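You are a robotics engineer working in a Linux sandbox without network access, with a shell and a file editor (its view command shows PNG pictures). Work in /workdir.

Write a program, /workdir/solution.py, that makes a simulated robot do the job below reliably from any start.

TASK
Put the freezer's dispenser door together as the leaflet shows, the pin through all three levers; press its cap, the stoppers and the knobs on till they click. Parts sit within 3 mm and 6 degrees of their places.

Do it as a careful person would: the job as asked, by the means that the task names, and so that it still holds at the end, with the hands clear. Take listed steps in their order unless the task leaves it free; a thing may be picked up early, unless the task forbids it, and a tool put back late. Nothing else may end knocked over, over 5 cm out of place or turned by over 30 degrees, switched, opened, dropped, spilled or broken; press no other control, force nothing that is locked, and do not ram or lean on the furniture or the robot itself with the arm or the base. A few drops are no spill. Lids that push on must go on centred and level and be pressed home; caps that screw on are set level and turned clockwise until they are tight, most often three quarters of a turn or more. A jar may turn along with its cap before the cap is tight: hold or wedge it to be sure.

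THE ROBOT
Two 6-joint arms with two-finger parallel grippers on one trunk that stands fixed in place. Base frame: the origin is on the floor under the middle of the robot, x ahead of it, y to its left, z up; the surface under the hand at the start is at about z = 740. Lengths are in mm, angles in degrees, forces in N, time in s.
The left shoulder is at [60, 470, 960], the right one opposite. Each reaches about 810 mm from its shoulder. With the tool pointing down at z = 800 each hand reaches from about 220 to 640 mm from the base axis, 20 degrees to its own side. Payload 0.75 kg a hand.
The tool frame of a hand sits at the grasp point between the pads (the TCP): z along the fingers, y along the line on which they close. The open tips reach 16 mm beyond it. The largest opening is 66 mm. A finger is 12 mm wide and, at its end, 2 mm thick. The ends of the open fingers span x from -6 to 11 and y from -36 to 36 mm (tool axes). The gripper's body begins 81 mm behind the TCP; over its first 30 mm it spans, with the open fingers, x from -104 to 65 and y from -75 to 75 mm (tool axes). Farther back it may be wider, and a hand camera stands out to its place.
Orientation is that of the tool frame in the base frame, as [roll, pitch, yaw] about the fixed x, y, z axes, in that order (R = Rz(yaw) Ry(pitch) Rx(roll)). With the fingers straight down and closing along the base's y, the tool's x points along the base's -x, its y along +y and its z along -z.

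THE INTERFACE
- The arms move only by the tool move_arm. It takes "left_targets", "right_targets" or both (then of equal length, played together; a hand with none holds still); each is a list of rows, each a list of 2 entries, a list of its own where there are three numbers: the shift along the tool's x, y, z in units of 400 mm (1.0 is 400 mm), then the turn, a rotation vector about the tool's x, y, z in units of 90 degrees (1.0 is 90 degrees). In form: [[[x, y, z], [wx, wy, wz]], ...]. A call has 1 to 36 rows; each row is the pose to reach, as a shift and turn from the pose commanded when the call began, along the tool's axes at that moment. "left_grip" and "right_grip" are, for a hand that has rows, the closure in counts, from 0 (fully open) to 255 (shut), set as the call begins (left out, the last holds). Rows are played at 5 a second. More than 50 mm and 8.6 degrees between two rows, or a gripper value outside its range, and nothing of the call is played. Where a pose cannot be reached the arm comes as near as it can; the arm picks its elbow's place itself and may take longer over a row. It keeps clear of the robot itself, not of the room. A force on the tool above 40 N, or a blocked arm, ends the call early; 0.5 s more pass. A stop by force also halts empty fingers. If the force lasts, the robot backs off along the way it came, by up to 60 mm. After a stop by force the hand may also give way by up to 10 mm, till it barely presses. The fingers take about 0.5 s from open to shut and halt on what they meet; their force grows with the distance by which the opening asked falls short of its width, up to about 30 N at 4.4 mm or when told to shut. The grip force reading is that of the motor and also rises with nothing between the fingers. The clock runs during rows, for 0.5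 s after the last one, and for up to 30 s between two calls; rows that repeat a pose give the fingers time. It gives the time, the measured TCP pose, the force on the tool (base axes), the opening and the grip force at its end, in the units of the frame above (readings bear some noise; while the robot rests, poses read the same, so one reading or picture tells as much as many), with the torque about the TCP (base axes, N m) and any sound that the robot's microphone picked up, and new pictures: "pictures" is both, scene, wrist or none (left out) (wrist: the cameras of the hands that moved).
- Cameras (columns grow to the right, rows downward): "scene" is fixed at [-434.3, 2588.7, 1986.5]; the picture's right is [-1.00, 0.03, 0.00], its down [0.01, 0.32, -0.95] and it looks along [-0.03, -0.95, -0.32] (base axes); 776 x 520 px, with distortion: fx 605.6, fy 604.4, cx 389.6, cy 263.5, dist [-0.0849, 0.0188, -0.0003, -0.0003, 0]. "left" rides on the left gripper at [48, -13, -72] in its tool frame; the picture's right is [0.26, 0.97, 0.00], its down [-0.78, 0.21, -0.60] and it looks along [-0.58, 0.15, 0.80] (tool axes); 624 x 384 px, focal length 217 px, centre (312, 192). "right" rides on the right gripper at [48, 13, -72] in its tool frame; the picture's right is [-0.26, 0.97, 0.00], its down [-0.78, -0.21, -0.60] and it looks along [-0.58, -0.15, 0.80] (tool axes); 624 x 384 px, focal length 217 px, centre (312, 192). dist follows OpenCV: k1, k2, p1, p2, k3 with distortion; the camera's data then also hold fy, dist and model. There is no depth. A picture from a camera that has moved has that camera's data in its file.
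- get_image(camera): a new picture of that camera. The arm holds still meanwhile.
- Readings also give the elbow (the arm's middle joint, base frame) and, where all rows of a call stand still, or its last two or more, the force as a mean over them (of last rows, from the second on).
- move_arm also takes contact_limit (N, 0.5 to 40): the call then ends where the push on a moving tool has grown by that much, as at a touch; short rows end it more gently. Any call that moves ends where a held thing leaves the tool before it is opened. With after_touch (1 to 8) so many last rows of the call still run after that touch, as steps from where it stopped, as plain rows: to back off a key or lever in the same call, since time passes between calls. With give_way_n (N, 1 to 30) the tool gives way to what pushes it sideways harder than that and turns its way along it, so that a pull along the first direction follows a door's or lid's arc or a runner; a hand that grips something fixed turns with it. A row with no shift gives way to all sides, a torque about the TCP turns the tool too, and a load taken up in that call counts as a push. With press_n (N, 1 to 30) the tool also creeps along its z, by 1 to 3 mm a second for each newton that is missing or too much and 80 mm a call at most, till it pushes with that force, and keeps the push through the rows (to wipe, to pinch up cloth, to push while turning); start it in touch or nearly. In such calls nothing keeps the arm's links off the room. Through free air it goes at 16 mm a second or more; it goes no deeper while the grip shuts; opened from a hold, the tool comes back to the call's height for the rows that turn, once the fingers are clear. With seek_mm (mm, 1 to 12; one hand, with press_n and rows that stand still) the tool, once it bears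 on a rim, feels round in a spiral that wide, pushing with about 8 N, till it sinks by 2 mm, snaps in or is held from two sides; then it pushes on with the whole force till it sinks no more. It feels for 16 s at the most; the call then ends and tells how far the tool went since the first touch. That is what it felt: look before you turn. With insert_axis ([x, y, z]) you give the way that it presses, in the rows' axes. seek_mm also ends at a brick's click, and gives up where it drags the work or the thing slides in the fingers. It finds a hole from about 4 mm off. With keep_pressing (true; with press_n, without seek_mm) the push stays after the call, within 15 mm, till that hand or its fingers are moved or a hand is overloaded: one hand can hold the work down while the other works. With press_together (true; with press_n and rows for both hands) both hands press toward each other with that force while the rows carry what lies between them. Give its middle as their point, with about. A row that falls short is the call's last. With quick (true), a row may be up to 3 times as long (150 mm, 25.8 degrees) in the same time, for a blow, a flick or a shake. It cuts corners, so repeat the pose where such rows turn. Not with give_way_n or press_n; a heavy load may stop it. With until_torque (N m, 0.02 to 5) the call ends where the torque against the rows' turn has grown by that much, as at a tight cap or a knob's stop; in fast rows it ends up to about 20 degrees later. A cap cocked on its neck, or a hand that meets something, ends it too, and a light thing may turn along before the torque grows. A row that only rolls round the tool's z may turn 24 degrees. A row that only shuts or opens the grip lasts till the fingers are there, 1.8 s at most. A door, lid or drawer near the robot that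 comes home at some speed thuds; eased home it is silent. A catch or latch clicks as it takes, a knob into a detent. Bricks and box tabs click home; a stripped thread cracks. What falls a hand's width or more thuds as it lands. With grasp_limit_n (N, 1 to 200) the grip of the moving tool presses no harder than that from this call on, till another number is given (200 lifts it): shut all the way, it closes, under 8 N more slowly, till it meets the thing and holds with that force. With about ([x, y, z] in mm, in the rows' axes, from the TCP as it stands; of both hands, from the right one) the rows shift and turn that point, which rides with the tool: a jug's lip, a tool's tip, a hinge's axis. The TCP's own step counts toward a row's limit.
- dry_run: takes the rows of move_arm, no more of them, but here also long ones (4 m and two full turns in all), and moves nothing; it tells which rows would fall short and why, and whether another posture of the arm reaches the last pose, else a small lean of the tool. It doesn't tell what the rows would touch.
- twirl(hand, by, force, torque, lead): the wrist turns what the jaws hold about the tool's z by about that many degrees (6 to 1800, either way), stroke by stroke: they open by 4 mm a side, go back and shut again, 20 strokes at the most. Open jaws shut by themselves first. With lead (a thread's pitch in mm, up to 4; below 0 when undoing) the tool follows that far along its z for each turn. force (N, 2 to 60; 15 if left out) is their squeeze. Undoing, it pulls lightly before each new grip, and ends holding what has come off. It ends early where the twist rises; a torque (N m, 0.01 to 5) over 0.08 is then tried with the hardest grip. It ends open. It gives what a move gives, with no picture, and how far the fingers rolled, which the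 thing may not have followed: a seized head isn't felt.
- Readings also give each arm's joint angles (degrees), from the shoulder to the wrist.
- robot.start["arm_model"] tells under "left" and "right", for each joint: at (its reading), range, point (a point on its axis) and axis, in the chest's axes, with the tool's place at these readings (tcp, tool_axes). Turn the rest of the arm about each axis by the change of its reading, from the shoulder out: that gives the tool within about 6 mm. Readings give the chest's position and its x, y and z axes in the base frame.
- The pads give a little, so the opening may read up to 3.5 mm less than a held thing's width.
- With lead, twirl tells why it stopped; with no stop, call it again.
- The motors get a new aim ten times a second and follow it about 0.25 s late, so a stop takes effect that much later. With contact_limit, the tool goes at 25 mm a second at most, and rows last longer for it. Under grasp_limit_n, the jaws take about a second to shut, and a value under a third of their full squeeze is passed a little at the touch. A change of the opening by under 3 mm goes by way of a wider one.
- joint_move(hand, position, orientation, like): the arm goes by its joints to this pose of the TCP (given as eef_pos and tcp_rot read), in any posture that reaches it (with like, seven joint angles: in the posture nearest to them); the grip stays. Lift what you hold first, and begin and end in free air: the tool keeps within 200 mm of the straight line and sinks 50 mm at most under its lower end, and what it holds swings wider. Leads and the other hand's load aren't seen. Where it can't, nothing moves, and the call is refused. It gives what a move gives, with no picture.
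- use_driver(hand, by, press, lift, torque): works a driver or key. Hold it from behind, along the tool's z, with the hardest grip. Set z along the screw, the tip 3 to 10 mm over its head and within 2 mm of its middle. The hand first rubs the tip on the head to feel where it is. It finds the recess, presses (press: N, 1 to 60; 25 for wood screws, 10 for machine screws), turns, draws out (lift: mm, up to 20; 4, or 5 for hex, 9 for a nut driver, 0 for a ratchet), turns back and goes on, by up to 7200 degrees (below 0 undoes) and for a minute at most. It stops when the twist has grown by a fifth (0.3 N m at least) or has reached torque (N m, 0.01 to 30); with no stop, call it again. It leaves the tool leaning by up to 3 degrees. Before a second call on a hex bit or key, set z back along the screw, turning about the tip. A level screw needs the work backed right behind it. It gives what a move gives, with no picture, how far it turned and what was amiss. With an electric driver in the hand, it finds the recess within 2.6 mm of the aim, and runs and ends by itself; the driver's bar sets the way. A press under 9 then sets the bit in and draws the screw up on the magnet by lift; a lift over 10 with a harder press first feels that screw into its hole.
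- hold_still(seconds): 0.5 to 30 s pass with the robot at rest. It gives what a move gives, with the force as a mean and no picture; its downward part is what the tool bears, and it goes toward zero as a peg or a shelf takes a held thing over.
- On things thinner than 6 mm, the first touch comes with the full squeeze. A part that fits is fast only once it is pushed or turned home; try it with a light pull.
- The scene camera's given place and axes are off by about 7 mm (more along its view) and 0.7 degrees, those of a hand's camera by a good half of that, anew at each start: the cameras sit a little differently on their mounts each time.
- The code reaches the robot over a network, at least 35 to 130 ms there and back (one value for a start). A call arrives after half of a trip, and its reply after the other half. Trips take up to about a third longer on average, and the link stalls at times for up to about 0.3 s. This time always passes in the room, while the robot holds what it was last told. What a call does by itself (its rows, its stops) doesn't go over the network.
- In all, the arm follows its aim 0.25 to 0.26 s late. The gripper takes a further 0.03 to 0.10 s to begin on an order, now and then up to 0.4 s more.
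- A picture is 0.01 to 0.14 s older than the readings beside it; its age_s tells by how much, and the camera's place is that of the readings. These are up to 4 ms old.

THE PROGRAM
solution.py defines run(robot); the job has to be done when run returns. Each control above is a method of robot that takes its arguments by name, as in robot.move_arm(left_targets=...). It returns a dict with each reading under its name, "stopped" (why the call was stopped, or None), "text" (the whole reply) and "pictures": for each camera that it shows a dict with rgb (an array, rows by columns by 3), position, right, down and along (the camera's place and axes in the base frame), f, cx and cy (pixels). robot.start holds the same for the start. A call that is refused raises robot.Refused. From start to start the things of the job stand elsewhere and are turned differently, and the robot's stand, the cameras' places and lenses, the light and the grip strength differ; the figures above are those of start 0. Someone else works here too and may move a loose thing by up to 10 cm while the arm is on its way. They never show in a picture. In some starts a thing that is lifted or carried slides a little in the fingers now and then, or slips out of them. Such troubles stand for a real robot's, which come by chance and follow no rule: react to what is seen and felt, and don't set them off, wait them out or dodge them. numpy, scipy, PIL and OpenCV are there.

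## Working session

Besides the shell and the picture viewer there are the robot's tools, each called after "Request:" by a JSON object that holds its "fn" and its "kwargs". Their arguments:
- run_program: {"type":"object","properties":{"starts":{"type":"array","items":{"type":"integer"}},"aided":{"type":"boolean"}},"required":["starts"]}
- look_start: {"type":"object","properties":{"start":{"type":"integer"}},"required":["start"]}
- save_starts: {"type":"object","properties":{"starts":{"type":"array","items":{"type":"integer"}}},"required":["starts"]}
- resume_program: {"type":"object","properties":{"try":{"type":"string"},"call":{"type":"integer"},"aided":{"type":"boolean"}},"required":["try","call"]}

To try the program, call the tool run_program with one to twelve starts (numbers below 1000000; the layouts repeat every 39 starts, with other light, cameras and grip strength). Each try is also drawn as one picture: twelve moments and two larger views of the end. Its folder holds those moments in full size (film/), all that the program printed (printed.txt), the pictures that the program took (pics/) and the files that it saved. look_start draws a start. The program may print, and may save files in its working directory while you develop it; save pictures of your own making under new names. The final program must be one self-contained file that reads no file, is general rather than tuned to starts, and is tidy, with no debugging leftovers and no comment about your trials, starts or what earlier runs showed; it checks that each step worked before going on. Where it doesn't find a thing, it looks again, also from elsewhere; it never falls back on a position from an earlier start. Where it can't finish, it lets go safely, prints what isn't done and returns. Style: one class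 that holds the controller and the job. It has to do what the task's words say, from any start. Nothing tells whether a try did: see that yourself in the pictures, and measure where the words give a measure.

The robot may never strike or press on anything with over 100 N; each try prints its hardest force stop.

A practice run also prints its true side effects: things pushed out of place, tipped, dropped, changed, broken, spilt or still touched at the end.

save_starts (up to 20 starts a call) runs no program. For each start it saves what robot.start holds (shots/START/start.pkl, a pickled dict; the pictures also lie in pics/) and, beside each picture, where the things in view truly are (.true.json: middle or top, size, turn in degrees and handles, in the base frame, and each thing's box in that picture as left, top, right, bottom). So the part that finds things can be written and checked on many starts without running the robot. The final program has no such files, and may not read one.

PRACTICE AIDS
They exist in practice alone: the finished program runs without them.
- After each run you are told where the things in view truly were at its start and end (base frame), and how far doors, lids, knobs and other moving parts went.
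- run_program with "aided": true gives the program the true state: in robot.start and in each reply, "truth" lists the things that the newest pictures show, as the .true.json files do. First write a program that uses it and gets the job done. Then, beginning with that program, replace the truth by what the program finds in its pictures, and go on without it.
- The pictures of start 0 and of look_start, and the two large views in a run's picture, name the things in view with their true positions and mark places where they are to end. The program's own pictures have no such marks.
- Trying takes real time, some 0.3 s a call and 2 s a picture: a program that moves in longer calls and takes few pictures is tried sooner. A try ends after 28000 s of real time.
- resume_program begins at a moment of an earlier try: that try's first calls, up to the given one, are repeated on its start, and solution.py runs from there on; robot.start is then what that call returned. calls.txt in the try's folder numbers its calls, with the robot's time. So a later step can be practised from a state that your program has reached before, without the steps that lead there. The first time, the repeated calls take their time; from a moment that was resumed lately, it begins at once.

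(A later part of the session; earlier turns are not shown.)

```bash
cd /workdir; cat src/i_job.py src/j_main.py src/z_run.py; cat tails/base.py tails/room.py tails/full.py tails/tumble.py; cat fake.py build.py
```

```text
    # ------------------------------------------------------------ the job

    def holder(self):
        return next((arm for arm in self.arms if arm.held), None)

    def nearer_arm(self, task):
        return self.right if (task.seat @ task.kind.crown)[1, 3] < -1 else self.left

    def loose(self, task):
        return [part for part in self.things if part.kind is task.kind and part.colour == task.colour and part.seat is None]

    def fetch(self, task):
        """Gets a part for the step into a hand that can seat it, if need be by way of a place on the table."""
        if not self.loose(task):
            raise RuntimeError("the part isn't to be seen")
        if self.holder() and not any(part is self.holder().held for part in self.loose(task)):
            self.put_away(self.holder())
        seat = self.aim_of(task)
        costs = self.grasp_costs(self.holder().held if self.holder() else self.loose(task)[0], seat)
        if costs.min() == np.inf:
            raise RuntimeError("there is no room for a hand at the seat")
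        for patience in (3, 6, 12, 24, 48):
            arm = self.holder() or self.pick(lambda: self.plan_fetch(self.loose(task), costs))
            if arm is None:
                raise RuntimeError("no hand can get at the part")
            cost, turn = self.plan_seat(arm, arm.held, arm.hold, seat)
            if arm.firm and cost < costs.min() + DETOUR + patience:
                return arm, turn
            self.set_down(arm, self.plan_set_down(arm, costs))
        raise RuntimeError("the part can't be gripped in a way that fits its seat")

    def put_away(self, arm):
        """Sets the held part down where it is easy to get at."""
        with self.foreseeing(self.newcomers(arm.held)):
            place = self.plan_set_down(arm, arm.held.kind.costs)
        self.set_down(arm, place)

    def poke_out(self, part):
        """Borrows the pin to push a part that no hand can get at into the open; False if that can't be done."""
        pins = [thing for thing in self.things if thing.kind is PIN and thing.seat is None and thing is not part]
        for shift in itertools.islice(self.goals(part), 12 * len(pins)):
            costs = PIN.costs + [[self.plan_poke(arm, inv(grasp), part, shift)[0] for grasp in PIN.grasps] for arm in self.arms]
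            arm = self.pick(lambda: self.plan_fetch(pins, costs, 2 * EASY))
            if arm:
                try:
                    self.poke(arm, part, shift)
                finally:
                    self.park(self.other(arm))
                    if arm.held:
                        self.set_down(arm, arm.taken_from)
                return True
        return False

    def make_room(self):
        """Moves the parts that are in tight places, or that the door's next parts would shut in, into the open."""
        while self.moves_left and not self.holder():
            parts = [part for part in self.things if part.kind and part.seat is None and self.cramped(part)]
            self.moves_left -= bool(parts)
            arm = self.pick(lambda: self.plan_fetch(parts, budget=TIGHT))
            if arm:
                self.put_away(arm)
            elif not any(self.poke_out(part) for part in parts):
                return

    def put_in(self, task):
        """Puts a part into its place; gives the arm that did it."""
        for attempt in range(4):
            arm, turn = self.fetch(task)
            if self.insert(arm, task, turn, attempt > 0):
                return arm
        raise RuntimeError("the part doesn't go in")

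    def do_step(self, task):
        """Puts the step's part in, looks whether it is home and presses it till it is."""
        arm = self.put_in(task) if task.part is None else self.nearer_arm(task)
        if task.kind is PIN:
            arm = self.press_home(task)
        for pressed in range(4):
            error = self.inspect(arm, task)
            self.note('RESULT', task.name, error, task.clicked)
            if error is None:
                self.things.remove(task.part)
                task.part = None
                raise RuntimeError("the part isn't in its place")
            home = error[:3] @ task.kind.way > -1.8
            clicked = task.clicked == task.kind.clicks
            task.done = (home and clicked) or (pressed > 0 and task.clicked) or (pressed > 2 and home)
            if task.done:
                return
            arm = self.press_home(task)
        raise RuntimeError("the part doesn't go home")

    def recover(self):
        """After a mishap: draws the hands back, and looks over the table anew unless a part is still held."""
        for arm in self.arms:
            arm.stays = False
            self.wake(arm)
            if self.way_gap(arm, arm.q) < 15 and not arm.held:
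                self.drive(arm, self.line(arm, self.tool(arm) @ pose(-Z * 30), 10))
        if not self.holder():
            self.views = []
            self.look_over_table()

    def assemble(self, task):
        for attempt in range(6):
            try:
                if attempt:
                    self.recover()
                self.make_room()
                self.do_step(task)
                break
            except self.mishaps as mishap:
                print(f"{task.name}: {mishap}")
        return task.done

    def prepare(self):
        """Finds the door, calibrates the arms on it and finds the parts."""
        for arm in self.arms:
            self.wake(arm)
        self.survey(SURVEY)
        for arm in self.arms:
            self.fit_mount(arm)
        if not self.find_door():
            self.survey(SECOND_SURVEY[:4])
            if not self.find_door():
                raise RuntimeError("the door isn't to be seen")
        self.find_furniture()
        for arm in self.arms[::-1]:
            if not self.study_door(arm):
                raise RuntimeError("the door doesn't show well enough")
        self.look_over_table()

    def review(self):
        """Looks at every part once more, and presses home what the later steps have loosened."""
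        for task in self.steps[::-1]:
            error = self.inspect(self.nearer_arm(task), task)
            self.note('REVIEW', task.name, error)
            if error is not None and error[:3] @ task.kind.way < -2.2:
                task.done = False
                self.assemble(task)

    def clear_hands(self):
        """Puts down what is still held and takes both hands away."""
        for arm in self.arms:
            arm.stays = False
        for arm in self.arms:
            try:
                if arm.held:
                    self.put_away(arm)
                self.park(arm)
            except self.mishaps as mishap:
                print(f"{arm.hand} hand: {mishap}")

    def work(self):
        try:
            self.prepare()
            if all(self.assemble(task) for task in self.steps):
                self.review()
        except self.mishaps as mishap:
            print(mishap)
        self.clear_hands()
        undone = [task.name for task in self.steps if not task.done]
        print("Not done: " + ", ".join(undone) if undone else "The door is put together.")


def run(robot):
    DoorAssembly(robot).work()


import pickle, time, traceback, sys
np.set_printoptions(suppress=True, linewidth=200, precision=1)
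KINDS = {'draw valve': VALVE, 'twist valve': VALVE, 'prime stopper': STOPPER, 'draw lever': LEVER, 'lever knob': KNOB, 'pin cap': CAP, 'pivot pin': PIN}
NAMES={id(LEAFLET_FOOT):'foot',id(HOLDER):'holder',id(CRADLE):'cradle',id(LEAFLET):'leaflet',id(DOOR):'door',id(VALVE.shape):'valve',id(STOPPER.shape):'stopper',id(LEVER.shape):'lever',id(PIN.shape):'pin',id(CAP.shape):'cap',id(KNOB.shape):'knob'}
class Spy:
    def __init__(s, robot): s.r = robot; s.start = robot.start; s.Refused = robot.Refused; s.n = 0; s.truth = [robot.start.get('truth')]; s.log = []; s.t = 0; s.texts = []
    def __getattr__(s, name):
        def call(**k):
            r = getattr(s.r, name)(**k); s.n += 1; s.t = r.get('time', s.t)
            if r.get('truth') and r.get('pictures'): s.truth.append(r['truth'])
            if r.get('pictures'): s.rgb = list(r['pictures'].values())[0]['rgb']
            for l in r.get('text', '').split('\n'):
                if name != 'get_image' and l.strip() and not l.startswith(('left_', 'right_', 'time', 'chest')): s.texts.append('[%d] TEXT %s' % (s.n, l[:200]))
            s.log.append((s.n, name, {a: b for a, b in r.items() if a not in ('pictures', 'truth', 'text')}))
            return r
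        return call
class Dev(DoorAssembly):
    def __init__(s, robot):
        s.pics = []; s.moves = []; s.notes = []; s.cpu = time.process_time(); super().__init__(Spy(robot))
    def new_arm(s, hand):
        return super().new_arm(hand) if s.robot.start['time'] == 0 else Record(hand=hand)
    def note(s, *a):
        t = ' '.join(str(round(float(x), 2)) if isinstance(x, (float, np.floating)) else str(x) for x in a); s.notes.append('[%d] ' % s.robot.n + t)
    def look(s, arm):
        v = super().look(arm); v.n = s.robot.n
        s.pics.append(dict(n=v.n, hand=arm.hand, q=arm.q, opening=arm.opening, mount=arm.mount, camera=v.camera, f=v.f, cx=v.centre[0] + .5, cy=v.centre[1] + .5, rgb=s.robot.rgb, truth=s.robot.truth[-1])); return v
    def drive(s, arm, postures, force=np.zeros(3), **k):
        q0, sag = arm.q, arm.lag.copy(); r = super().drive(arm, postures, force, **k)
        s.moves.append(dict(n=s.robot.n, hand=arm.hand, q0=q0, path=np.array(postures), aim=inverse(arm.hand, arm.aim), q=arm.q, sag=sag, force=force, held=arm.held is not None, done=r)); return r
    def sight_door(s, view):
        r = super().sight_door(view); s.note('door', view.arm.hand, r, *((s.sightings[-1].error, s.sightings[-1].misfit) if r else ())); return r
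    def fitted(s, views, thing, guess, fit):
        s.note('fit', thing.colour, fit.score, fit.seen, fit.surprise, offset(inv(guess) @ fit.pose))
        for view in views: [p for p in s.pics if p['n'] == view.n][0].setdefault('fits', []).append((thing.shape, inv(view.camera) @ fit.pose))
    def find_things(s):
        super().find_things(); s.note('FOUND', *['%s(%.0f,%.0f%s)' % (NAMES.get(id(t.shape), 'block')[:4], *t.pose[:2, 3], 'U' if t.pose[2, 2] < -.9 else 'L' * bool(t.kind and t.kind is not PIN and t.pose[2, 2] < .9)) for t in s.things if t.seat is None])
    def look_over_table(s):
        super().look_over_table(); checkpoint(s, 'map')
    def hover(s, plan):
        G = plan.part.pose @ plan.grasp; s.note('PLAN', plan.part.colour, plan.arm.hand, plan.cost, plan.part.pose[:2, 3], 'tilt', between(G[:3, 2], -Z), 'lean', np.degrees(np.arcsin(G[2, 1])), 'head', bearing(-G[:3, 0] + G[:3, 2]), 'gap', s.gap(plan.arm, G, plan.opening, plan.part), plan.away); return super().hover(plan)
    def set_down(s, arm, place):
        s.note('RELAY', place[:3, 3], 'up %.1f' % place[2, 2]); return super().set_down(arm, place)
    def assemble(s, task):
        r = super().assemble(task)
        if r: checkpoint(s, 'step%d' % [t.name for t in s.steps].index(task.name))
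        return r
    def recover(s):
        s.note('RECOVER'); return super().recover()
    def save(s):
        open('notes.txt', 'w').write('\n'.join(s.notes) + '\n'); open('texts.txt', 'w').write('\n'.join(s.robot.texts) + '\n')
        pickle.dump(dict(pics=s.pics, moves=s.moves, errors=s.errors, door=s.door and s.door.pose, truth=s.robot.truth, log=s.robot.log), open('log.pkl', 'wb'))
        print('calls', s.robot.n, 'pics', len(s.pics), 'cpu %.0f' % (time.process_time() - s.cpu))
def run(robot):
    job = Dev(robot)
    try: main(job)
    except Exception: print(traceback.format_exc()[-900:])
    finally: job.save()
def latest(j, name):
    return [[t for t in T if t['name'] == name] for T in j.robot.truth if any(t['name'] == name for t in T)][-1]
BINDER = block_shape((0, -39, 0), (285, 39, 318))
def true_fixtures(j):
    c = latest(j, 'dispenser door')[0]['centre']
    j.door_guess = pose((c[0] + 1, c[1], DOOR_TOP)); j.door = new_thing(DOOR, j.door_guess); j.things.append(j.door)
    j.things.append(new_thing(BINDER, pose((c[0] + 301 - 142, c[1] - 580, TABLE))))
def true_leaflet(j):
    t = latest(j, 'leaflet')[0]; j.things.append(new_thing(LEAFLET, pose((*t['centre'][:2], TABLE), Z * (t['yaw'] + 90)) @ pose(-96 * X, Y * 27)))
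def true_parts(j, first=True):
    seen = {}
    for T in j.robot.truth:
        for t in T: seen[t['name'], round(t['centre'][0] / 8), round(t['centre'][1] / 8)] = t
    c = latest(j, 'dispenser door')[0]['centre']; knobs = [t.colour for t in j.steps if t.kind is KNOB and not t.part] * 2; out = []
    for t in seen.values():
        k = KINDS.get(t['name'])
        if k is None or t['centre'][2] > 800 or t['centre'][2] < 700 or any(norm(np.array(t['centre']) - o) < 10 for o in out): continue
        if t.get('tilt', 0) > 20 and k is not PIN: raise KeyError('LYING %s' % t)
        out.append(t['centre']); T = pose((*t['centre'][:2], TABLE))
        if k is LEVER: T = T @ spin(Z * (t['yaw'] + 90)) @ pose(-16 * X)
        if k is PIN: T = pose(np.array(t['centre']) + Y * 98, X * 90)
        col = knobs.pop(0) if k is KNOB else {'draw valve': 'white', 'twist valve': 'blue', 'prime stopper': 'red', 'pin cap': 'green'}.get(t['name'], 'steel')
        j.things.append(new_thing(k.shape, T, k, col))
    if first: j.things += [new_thing(HOLDER, pose((c[0] + 26, c[1] - 260, TABLE))), new_thing(CRADLE, pose((c[0] - 124, c[1] - 237, TABLE)))]
def checkpoint(j, name):
    d = {k: v for k, v in j.__dict__.items() if k not in ('robot', 'pics', 'moves', 'notes', 'views', 'reply', 'dbg', 'mishaps', 'cpu')}
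    class P(pickle.Pickler):
        def persistent_id(s, o):
            for n in ('VALVE', 'STOPPER', 'LEVER', 'PIN', 'CAP', 'KNOB', 'DOOR'):
                if o is globals()[n]: return n
    P(open('cp_%s_%d.pkl' % (name, j.robot.n), 'wb')).dump(d)
def restore(j, f):
    class U(pickle.Unpickler):
        def persistent_load(s, n): return globals()[n]
    j.__dict__.update(U(open(f, 'rb')).load()); j.views = []; j.robot.start and j.take_reading(j.robot.start)
    for k in range(9999): next(NUMBERS)
def verdict(j):
    D = np.array(latest(j, 'dispenser door')[0]['centre']) + (1, 0, 37); out = []
    for task in j.steps:
        want = apply(task.seat, new_thing(task.kind.shape, None).middle) + D; got = None
        for T in j.robot.truth[-14:]:
            for t in T or ():
                if KINDS.get(t['name']) is task.kind and norm(t['centre'] - want) < 25: got = t
        out.append('?' if got is None else '%.0f' % norm(got['centre'] - want) + ('/%d' % got['tilt'] if got.get('tilt') and task.name not in ('pin', 'cap') else '') + ('!' if task.kind.clicks and not task.clicked else ''))
    print('off:', *out)
def main(j):
    j.prepare()
    for k in range(3):
        try:
            if k: j.recover()
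            j.make_room(); break
        except j.mishaps as m: print(m)
    j.clear_hands()
    for l in j.notes:
        if any(w in l for w in ('PLAN','GRIP','RELAY')): print(l[:170])
def main(j):
    j.work()
    if j.robot.truth[0]: verdict(j)
def tumble(j, part, up):
    kind = part.kind; foot = kind.grasps[:, 2, 2] > .45
    slant = np.where(abs(kind.grasps[:, 2, 2] + .5) < .05, 0, np.inf) + np.zeros((2, 1))
    arm = j.pick(lambda: j.plan_fetch([part], slant))
    costs = np.where(foot, 0, np.inf) + np.zeros((2, 1)) if up < 0 else kind.costs + np.zeros((2, 1))
    j.set_down(arm, j.plan_set_down(arm, costs, (0,)))
    if up < 0:
        arm = j.pick(lambda: j.plan_fetch([part], costs)); j.set_down(arm, j.plan_set_down(arm, costs, (-1,)))
    j.note('TUMBLED', part.colour, part.pose[:3, 3], part.pose[:3, 2])
    if kind in (CAP, KNOB) if False else kind is CAP or kind is KNOB:
        for turn in (-50, 0, 50):
            if j.face(arm, apply(part.pose, part.middle), 130, turn, 45): j.look(arm)
def main(j):
    j.prepare(); odd = int(round(j.door.pose[1, 3] / 50)) % 2
    for k, kind in enumerate((CAP, KNOB, STOPPER, VALVE, LEVER)):
        try: tumble(j, [t for t in j.things if t.kind is kind and not j.cramped(t)][0], 0 if (k + odd) % 2 or kind is LEVER else -1)
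        except Exception as m: print('tumble', k, repr(m)[:80]); j.recover(); j.clear_hands()
    j.recover()
    for l in j.notes:
        if 'TUMBLED' in l: print(l[:170])
    print([l for l in j.notes if 'FOUND' in l][-1])
# offline control-flow test with an ideal kinematic robot
from dev import *
exec(open('tails/base.py').read())
A=pickle.load(open('allp.pkl','rb')); LAG*=0; LAG_DOUBT*=0
class Fake:
    Refused=KeyError
    def __init__(s,S): s.start=S; s.T={h:read_pose(S,h) for h in HANDS}; s.w={h:66. for h in HANDS}; s.t=0; s.worst=(99,)
    def reply(s,**k):
        r=dict(stopped=None,text='',time=s.t,**k)
        for h in HANDS: r.update({h+'_eef_pos':s.T[h][:3,3],h+'_tcp_rot':Rotation.from_matrix(s.T[h][:3,:3]).as_euler('xyz',degrees=True),h+'_grip_width':s.w[h],h+'_ft_force':0,h+'_joint angles':0})
        return r
    def joint_move(s,**k): return s.reply()
    def move_arm(s,**k):
        for h in HANDS:
            if h+'_targets' in k:
                T0=s.T[h]; arm=s.job.arms[HANDS.index(h)]
                for r in k[h+'_targets']:
                    s.T[h]=T0@step((np.array(r)*[[400],[90]]).ravel()); s.t+=.2; m=joint_margin(inverse(h,s.T[h]))
                    if m<s.worst[0]: s.worst=(round(m,1),s.job.robot.n)
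                s.t+=.6
            if h+'_grip' in k:
                w=66-k[h+'_grip']*66/255; pad=apply(s.T[h],PAD)[None]
                near=[p for p in s.job.things if p.kind and p.seat is None and clearance(p.shape,apply(inv(p.pose),pad))[0]<7]
                s.w[h]=max(w,near[0].kind.width-1.3) if near and w<1 else w
        return s.reply()
class Off(Dev):
    def look(s,arm): s.robot.n+=1; s.pics.append(0); return Record(arm=arm)
    def sight_door(s,v): return True
    def measure(s,views,thing,guess,*spreads): return guess
    def look_over_table(s): pass
    def push(s,arm,goal,way,most,stride,rise=4): s.drive(arm,s.line(arm,goal,10)); return 0
    def face(s,*a):
        r=super().face(*a)
        if not r: s.note('NOFACE')
        return r
    def travel(s,arm,T):
        r=super().travel(arm,T)
        if not r and os.environ.get('DBG'):
            a,b=arm.q,s.posture(arm,T); print('   NOWAY',arm.hand,s.tool(arm)[:3,3]-s.door.pose[:3,3],T[:3,3]-s.door.pose[:3,3],a.round(),b.round(),'gaps %.1f %.1f'%(s.way_gap(arm,a),s.way_gap(arm,b)))
            for up in (10,24):
                c=[a,raised(a,up),raised(b,up),b]; print('     ',up,[round(min(s.way_gap(arm,q) for q in joint_line(arm.hand,x,y,14) or [x]),1) for x,y in zip(c,c[1:])])
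        return r
import os
BY={v:k for k,v in NAMES.items()}; SH={id(x):x for x in (LEAFLET_FOOT,HOLDER,CRADLE,LEAFLET,DOOR)}; KI={NAMES[id(k.shape)]:k for k in (VALVE,STOPPER,LEVER,PIN,CAP,KNOB)}
def setup_true(n):
    S=pickle.load(open('shots/%d/start.pkl'%n,'rb')); F=Fake(S); j=F.job=Off(F); T=A[n]; j.robot.truth=[list(T.values()) if isinstance(T,dict) else T]
    true_fixtures(j); c=j.door.pose[:3,3]
    try: true_leaflet(j)
    except IndexError: j.things.append(new_thing(LEAFLET,pose((c[0]+200,c[1],TABLE),Y*27)))
    true_parts(j); P=GRID[::6,::6].reshape(-1,3)-Z*CELL; j.spots=P[(P[:,0]>230)&(P[:,0]<c[0]+180)&(abs(P[:,1]-c[1])<480)]
    return F,j
def setup(st):
    if st[0]=='t': return setup_true(int(st[1:]))
    S=pickle.load(open('shots/%d/start.pkl'%(int(st.split('start')[-1])%39),'rb')); F=Fake(S); j=F.job=Off(F); M=pickle.load(open(glob.glob('maps/*%s.pkl'%st)[0],'rb'))
    j.things=[new_thing(KI[n].shape if n in KI else sh or SH[BY[n]],T,KI.get(n),c if n in KI else None) for n,sh,T,c in M['things']]; j.door=j.things[0]; j.spots=M['spots']
    for a,m in zip(j.arms,M['mounts']): a.mount=m
    return F,j
for st in sys.argv[1:] if __name__=='__main__' else ():
    F,j=setup(st)
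    t0=time.time(); rep=[]
    for task in j.steps:
        n=len(j.notes)
        if not j.loose(task): task.part=new_thing(task.kind.shape,j.seat_of(task),task.kind,task.colour); task.part.seat=task.seat; j.things.append(task.part); rep.append('-'); continue
        try: j.make_room(); j.do_step(task); bad=''
        except RuntimeError as e:
            bad='!'+str(e)[:22]+str((j.loose(task)[0].pose-j.door.pose)[:2,3].round()); p=(j.holder() and j.holder().held) or task.part or j.loose(task)[0]; task.part=p; p.seat=task.seat; p.pose=j.seat_of(task)
            for arm in j.arms: arm.held=None; arm.stays=False
        L=[l.split() for l in j.notes[n:]]; rep.append(task.name.split()[-1][0]+'>'.join(l[2][0]*(l[2]!=task.colour)+l[3][0].upper()+'%.0f'%float(l[4])+'(%s)'%l[l.index('gap')+1]*(float(l[l.index('gap')+1])<6) for l in L if l[1]=='PLAN')+'?'*sum(l[1]=='NOFACE' for l in L)+bad)
    print(st,*rep,'margin',*F.worst,'%.0fs'%(time.time()-t0),flush=True)
import sys,glob
s=''.join(open(f).read() for f in sorted(glob.glob('/workdir/src/[a-y]_*.py')))
s+=''.join(open(f).read() for f in (['/workdir/tails/base.py','/workdir/tails/'+sys.argv[1]+'.py'] if len(sys.argv)>1 else ['/workdir/src/z_run.py']))
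compile(s,'solution.py','exec'); open('/workdir/solution.py','w').write(s); print(s.count('\n'),'lines')
```

```bash
cd /workdir; cat gm.py; cat ed.py; cat /tmp/e1.py | head -20; ls maps; python - <<'E'
import pickle
A=pickle.load(open('allp.pkl','rb'))
for n in range(39):
    T=A[n]; T=list(T.values()) if isinstance(T,dict) else T
    d=[t for t in T if t['name']=='dispenser door'][0]['centre']
    print(n,d[:2],[(t['name'][-5:],round(t['centre'][0]-d[0]),round(t['centre'][1]-d[1])) for t in T if t['centre'][2]<800 and t['centre'][0]-d[0]>50 and abs(t['centre'][1]-d[1])<140 and t['name']!='leaflet'])
E
```

```text
# gm.py MAP: where can a standing knob be gripped / a lever be held by its spigot, behind the door
from fake import *
for st in sys.argv[1:]:
    F,j=setup(st); c=j.door.pose[:3,3]
    print(st,c.round(),[(NAMES.get(id(t.shape),'b')[:4],(t.pose[:2,3]-c[:2]).round().tolist()) for t in j.things[1:] if t.pose[0,3]>c[0]+40 and abs(t.pose[1,3]-c[1])<300])
    j.things=[t for t in j.things if not t.kind]
    SP=new_kind(turned_shape((6,0),(6,75),(4,75),(4,90)),[0*Y],8,[(84,6)],86,1,1)
    for kind in (KNOB,SP):
        p=new_thing(kind.shape,None,kind); print('  y:',*['%4d'%y for y in range(180,-181,-30)])
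        for x in (80,100,120,140,160):
            row=[]
            for y in range(180,-181,-30):
                p.pose=pose((c[0]+x,c[1]+y,TABLE))
                if kind is KNOB:
                    pl=j.plan_grasp(p,p.pose,kind.costs+[[0],[0]],25); row.append('%s%3.0f'%(pl.arm.hand[0],pl.cost) if pl else '   -')
                else:
                    s=''
                    for k in (0,1):
                        cs=kind.costs*0+[[0],[0]]; cs[1-k]=np.inf; pl=j.plan_grasp(p,p.pose,cs,9.4); s+='%s%1.0f'%(pl.arm.hand[0],pl.cost) if pl else ' -'
                    row.append(s)
            print('%4d'%x,*row)
def sub(f,a,b):
    f='/workdir/'+(f if '/' in f or f.endswith('.py') else __import__('glob').glob('/workdir/src/'+f+'_*.py')[0][9:]); s=open(f).read(); assert s.count(a)==1,(f,a[:60],s.count(a)); open(f,'w').write(s.replace(a,b))
from ed import sub
import re
def cut(f, a, b, new=''):
    import glob
    p=glob.glob('/workdir/src/'+f+'_*.py')[0]; s=open(p).read(); i=s.index(a); k=s.index(b,i); open(p,'w').write(s[:i]+new+s[k:])
cut('c', 'def pinches(kind', 'def tightness')
cut('c', 'SLANTS = ', 'DOOR = door_shape', '''SLANTS = np.array([spin(X * lean) @ spin(Y * -slant) for slant in (25, 40) for lean in range(-30, 31, 15)])
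''')
cut('c', 'def new_kind(', 'def tightness', '''def new_kind(shape, rests, width, grips, travel, force, foot=None, way=-Z, axis=0, best_tilt=10, short=0, hands=HANDS,
             clicks=False):
    """A kind of part; rests lists the turns in which it stands or lies. It is gripped where it is width thick, on an
    upright line at x = axis; a grip is a height and a depth. If it can stand on its head, it is then gripped as high as
    the foot. One of these hands pushes it by travel along way, after it first meets its place, with this force at the
    most, and lets go of it so much short of its seat. The nose goes first, the crown last."""
    headings, points = np.array([spin(Z * angle) for angle in range(0, 360, 8)]), cloud(shape)
    choices = [(*grip, tilt, ((tilt - best_tilt) / 22)**2 + 4 * k) for k, grip in enumerate(grips) for tilt in TILTS]
    choices += [(foot, 8, tilt, 6 + ((tilt - 135) / 8)**2) for tilt in range(120, 171, 10) if foot]
    choices = [(pose((axis, 0, height)) @ heading @ gripping(tilt, depth), cost)
               for height, depth, tilt, cost in choices for heading in (headings if axis else headings[:1])]
    grasps, costs = zip(*(choice for choice in choices if clearance(PALM, apply(inv(choice[0]), points)).min() > 0))
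016_start0.pkl
019_start40.pkl
019_start42.pkl
019_start43.pkl
019_start52.pkl
019_start62.pkl
019_start66.pkl
019_start72.pkl
019_start75.pkl
021_start15.pkl
021_start19.pkl
021_start26.pkl
021_start28.pkl
021_start34.pkl
021_start35.pkl
021_start5.pkl
0 [469.0, 0.0] [('opper', 125, 123)]
1 [469.0, 0.0] [(' knob', 117, 26)]
2 [469.0, -100.0] [(' knob', 131, -116), ('opper', 108, 82)]
3 [519.0, -100.0] [('opper', 107, -41)]
4 [469.0, -100.0] [('lever', 118, 98)]
5 [519.0, 50.0] [('valve', 135, 50), ('lever', 123, -41)]
6 [469.0, 0.0] [('opper', 113, -95), ('opper', 141, 48)]
7 [469.0, 0.0] [('valve', 137, 30), (' knob', 116, -87)]
8 [419.0, 50.0] [(' knob', 110, -86), ('n cap', 89, 83)]
9 [469.0, -100.0] [(' knob', 118, -73), ('opper', 107, -117)]
10 [519.0, 50.0] []
11 [469.0, -100.0] [('opper', 150, -42)]
12 [469.0, -150.0] [('lever', 127, 56), (' knob', 129, -14)]
13 [419.0, -50.0] [(' knob', 156, -139), ('n cap', 117, -12)]
14 [469.0, -50.0] [(' knob', 132, 138)]
15 [519.0, 50.0] [(' knob', 95, -63)]
16 [469.0, -150.0] [('valve', 101, 49), (' knob', 102, -128), ('opper', 147, -61)]
17 [419.0, 0.0] [('valve', 79, 12), (' knob', 105, -66), ('n cap', 117, 139)]
18 [469.0, -150.0] [(' knob', 150, 20), ('opper', 155, -115)]
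19 [519.0, -100.0] [('lever', 143, 119), (' knob', 159, -71), (' knob', 132, 44)]
20 [469.0, 0.0] [('valve', 143, -16)]
21 [469.0, -100.0] [('valve', 163, 127), (' knob', 155, 27), ('opper', 160, -124)]
22 [419.0, 50.0] [('lever', 190, 139), ('lever', 103, -37), (' knob', 159, 76)]
23 [469.0, -100.0] [('valve', 107, 126), (' knob', 118, -92), (' knob', 145, 71)]
24 [419.0, -50.0] [(' knob', 132, -127)]
25 [469.0, -100.0] [(' knob', 107, -56), ('opper', 97, 59)]
26 [519.0, -50.0] [(' knob', 112, -63), (' knob', 132, 0), ('opper', 84, 71)]
27 [469.0, -100.0] [('lever', 137, 92), (' knob', 108, -24)]
28 [519.0, 50.0] [('opper', 119, -59)]
29 [469.0, -100.0] [('valve', 127, 52), (' knob', 136, 3), ('opper', 116, -103)]
30 [469.0, -100.0] [('valve', 107, 103), ('valve', 137, 21), (' knob', 110, -51), ('opper', 145, -123)]
31 [419.0, -50.0] [('opper', 111, 46), ('opper', 125, -72)]
32 [469.0, -100.0] [(' knob', 92, 30), ('opper', 122, 98), ('n cap', 137, -52)]
33 [469.0, -100.0] [('valve', 120, 59), (' knob', 89, -46)]
34 [419.0, -150.0] [(' knob', 104, 99), (' knob', 116, -71)]
35 [469.0, -100.0] [(' knob', 150, 56)]
36 [419.0, -50.0] [('n cap', 100, -5)]
37 [469.0, 50.0] []
38 [419.0, -50.0] [('lever', 123, 117), (' knob', 99, -94), ('n cap', 151, -79)]
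```

```bash
cd /workdir; export OMP_NUM_THREADS=1; sed -i 's/kind.costs+\[\[0\],\[0\]\]/kind.costs/; s/cs=kind.costs\*0+\[\[0\],\[0\]\]/cs=kind.costs*0/' gm.py; (timeout 500 python gm.py start15 start26 > /tmp/g1.txt &) ; timeout 500 python gm.py start28 start19; cat /tmp/g1.txt
```

```text
start28 [523.  47. 846.] [('leaf', [189.0, -39.0]), ('foot', [189.0, -39.0]), ('valv', [96.0, 290.0]), ('stop', [118.0, -60.0]), ('cap', [89.0, 233.0]), ('knob', [81.0, -207.0])]
  y:  180  150  120   90   60   30    0  -30  -60  -90 -120 -150 -180
  80 l  0 l  1 l  5 l 24    -    -    -    -    -    - r  9 r  2 r  0
 100 l  0 l  1 l  2 l  8    -    -    -    -    - r 15 r  4 r  2 r  1
 120 l  0 l  1 l  3 l 12    -    -    -    -    -    - r  7 r  3 r  1
 140 l  1 l  1 l  1 l  3    -    -    -    -    -    - r  7 r  3 r  2
 160 l  1 l  2 l  2 l  3 l  6    -    -    -    -    - r 10 r  5 r  5
  y:  180  150  120   90   60   30    0  -30  -60  -90 -120 -150 -180
  80 l0 - l0 - l0 - l0 - l0 - l1 - l4 -  - -  - -  -r2  -r0  -r0  -r0
 100 l0 - l0 - l0 - l0 - l0 - l0 - l3 - l9 -  -r5  -r1  -r0  -r0  -r0
 120 l0 - l0 - l0 - l0 - l0 - l0 - l2 - l5 - l7r3  -r0  -r0  -r0  -r0
 140 l0 - l0 - l0 - l0 - l0 - l0 - l1 - l4 - l7r5  -r1  -r0  -r0  -r0
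 160 l0 - l0 - l0 - l0 - l0 - l1 - l2 - l4 -  - -  -r2  -r1  -r0  -r0
start19 [524. -98. 846.] [('leaf', [228.0, 2.0]), ('foot', [228.0, 2.0]), ('valv', [109.0, 193.0]), ('stop', [86.0, -167.0]), ('knob', [159.0, -70.0]), ('knob', [131.0, 45.0]), ('leve', [130.0, 132.0])]
  y:  180  150  120   90   60   30    0  -30  -60  -90 -120 -150 -180
  80 l  1 l  2 l 13    -    -    -    -    -    - r 18 r  4 r  0 r  0
 100 l  2 l  4 l  8    -    -    -    -    - r 24 r  6 r  1 r  0 r  0
 120 l  3 l  5 l 12    -    -    -    -    - r 11 r  8 r  0 r  0 r  0
 140 l  5 l  7    -    -    -    -    - r  8 r  7 r  1 r  1 r  1 r  0
 160 l  7 l 13    -    -    -    - r 10 r  4 r  2 r  2 r  1 r  1 r  1
  y:  180  150  120   90   60   30    0  -30  -60  -90 -120 -150 -180
  80 l0 - l0 - l0 - l5 -  -r6  -r2  -r1  -r0  -r0  -r0  -r0  -r0  -r0
 100 l0 - l0 - l0 - l4 -  -r5  -r1  -r0  -r0  -r0  -r0  -r0  -r0  -r0
 120 l0 - l0 - l1 - l4r4  -r2  -r1  -r0  -r0  -r0  -r0  -r0  -r0  -r0
 140 l0 - l0 - l2 - l7r5  -r1  -r1  -r0  -r0  -r0  -r0  -r0  -r0  -r0
 160 l0 - l1 - l4 -  - -  -r2  -r1  -r0  -r0  -r0  -r0  -r0  -r0  -r0
```

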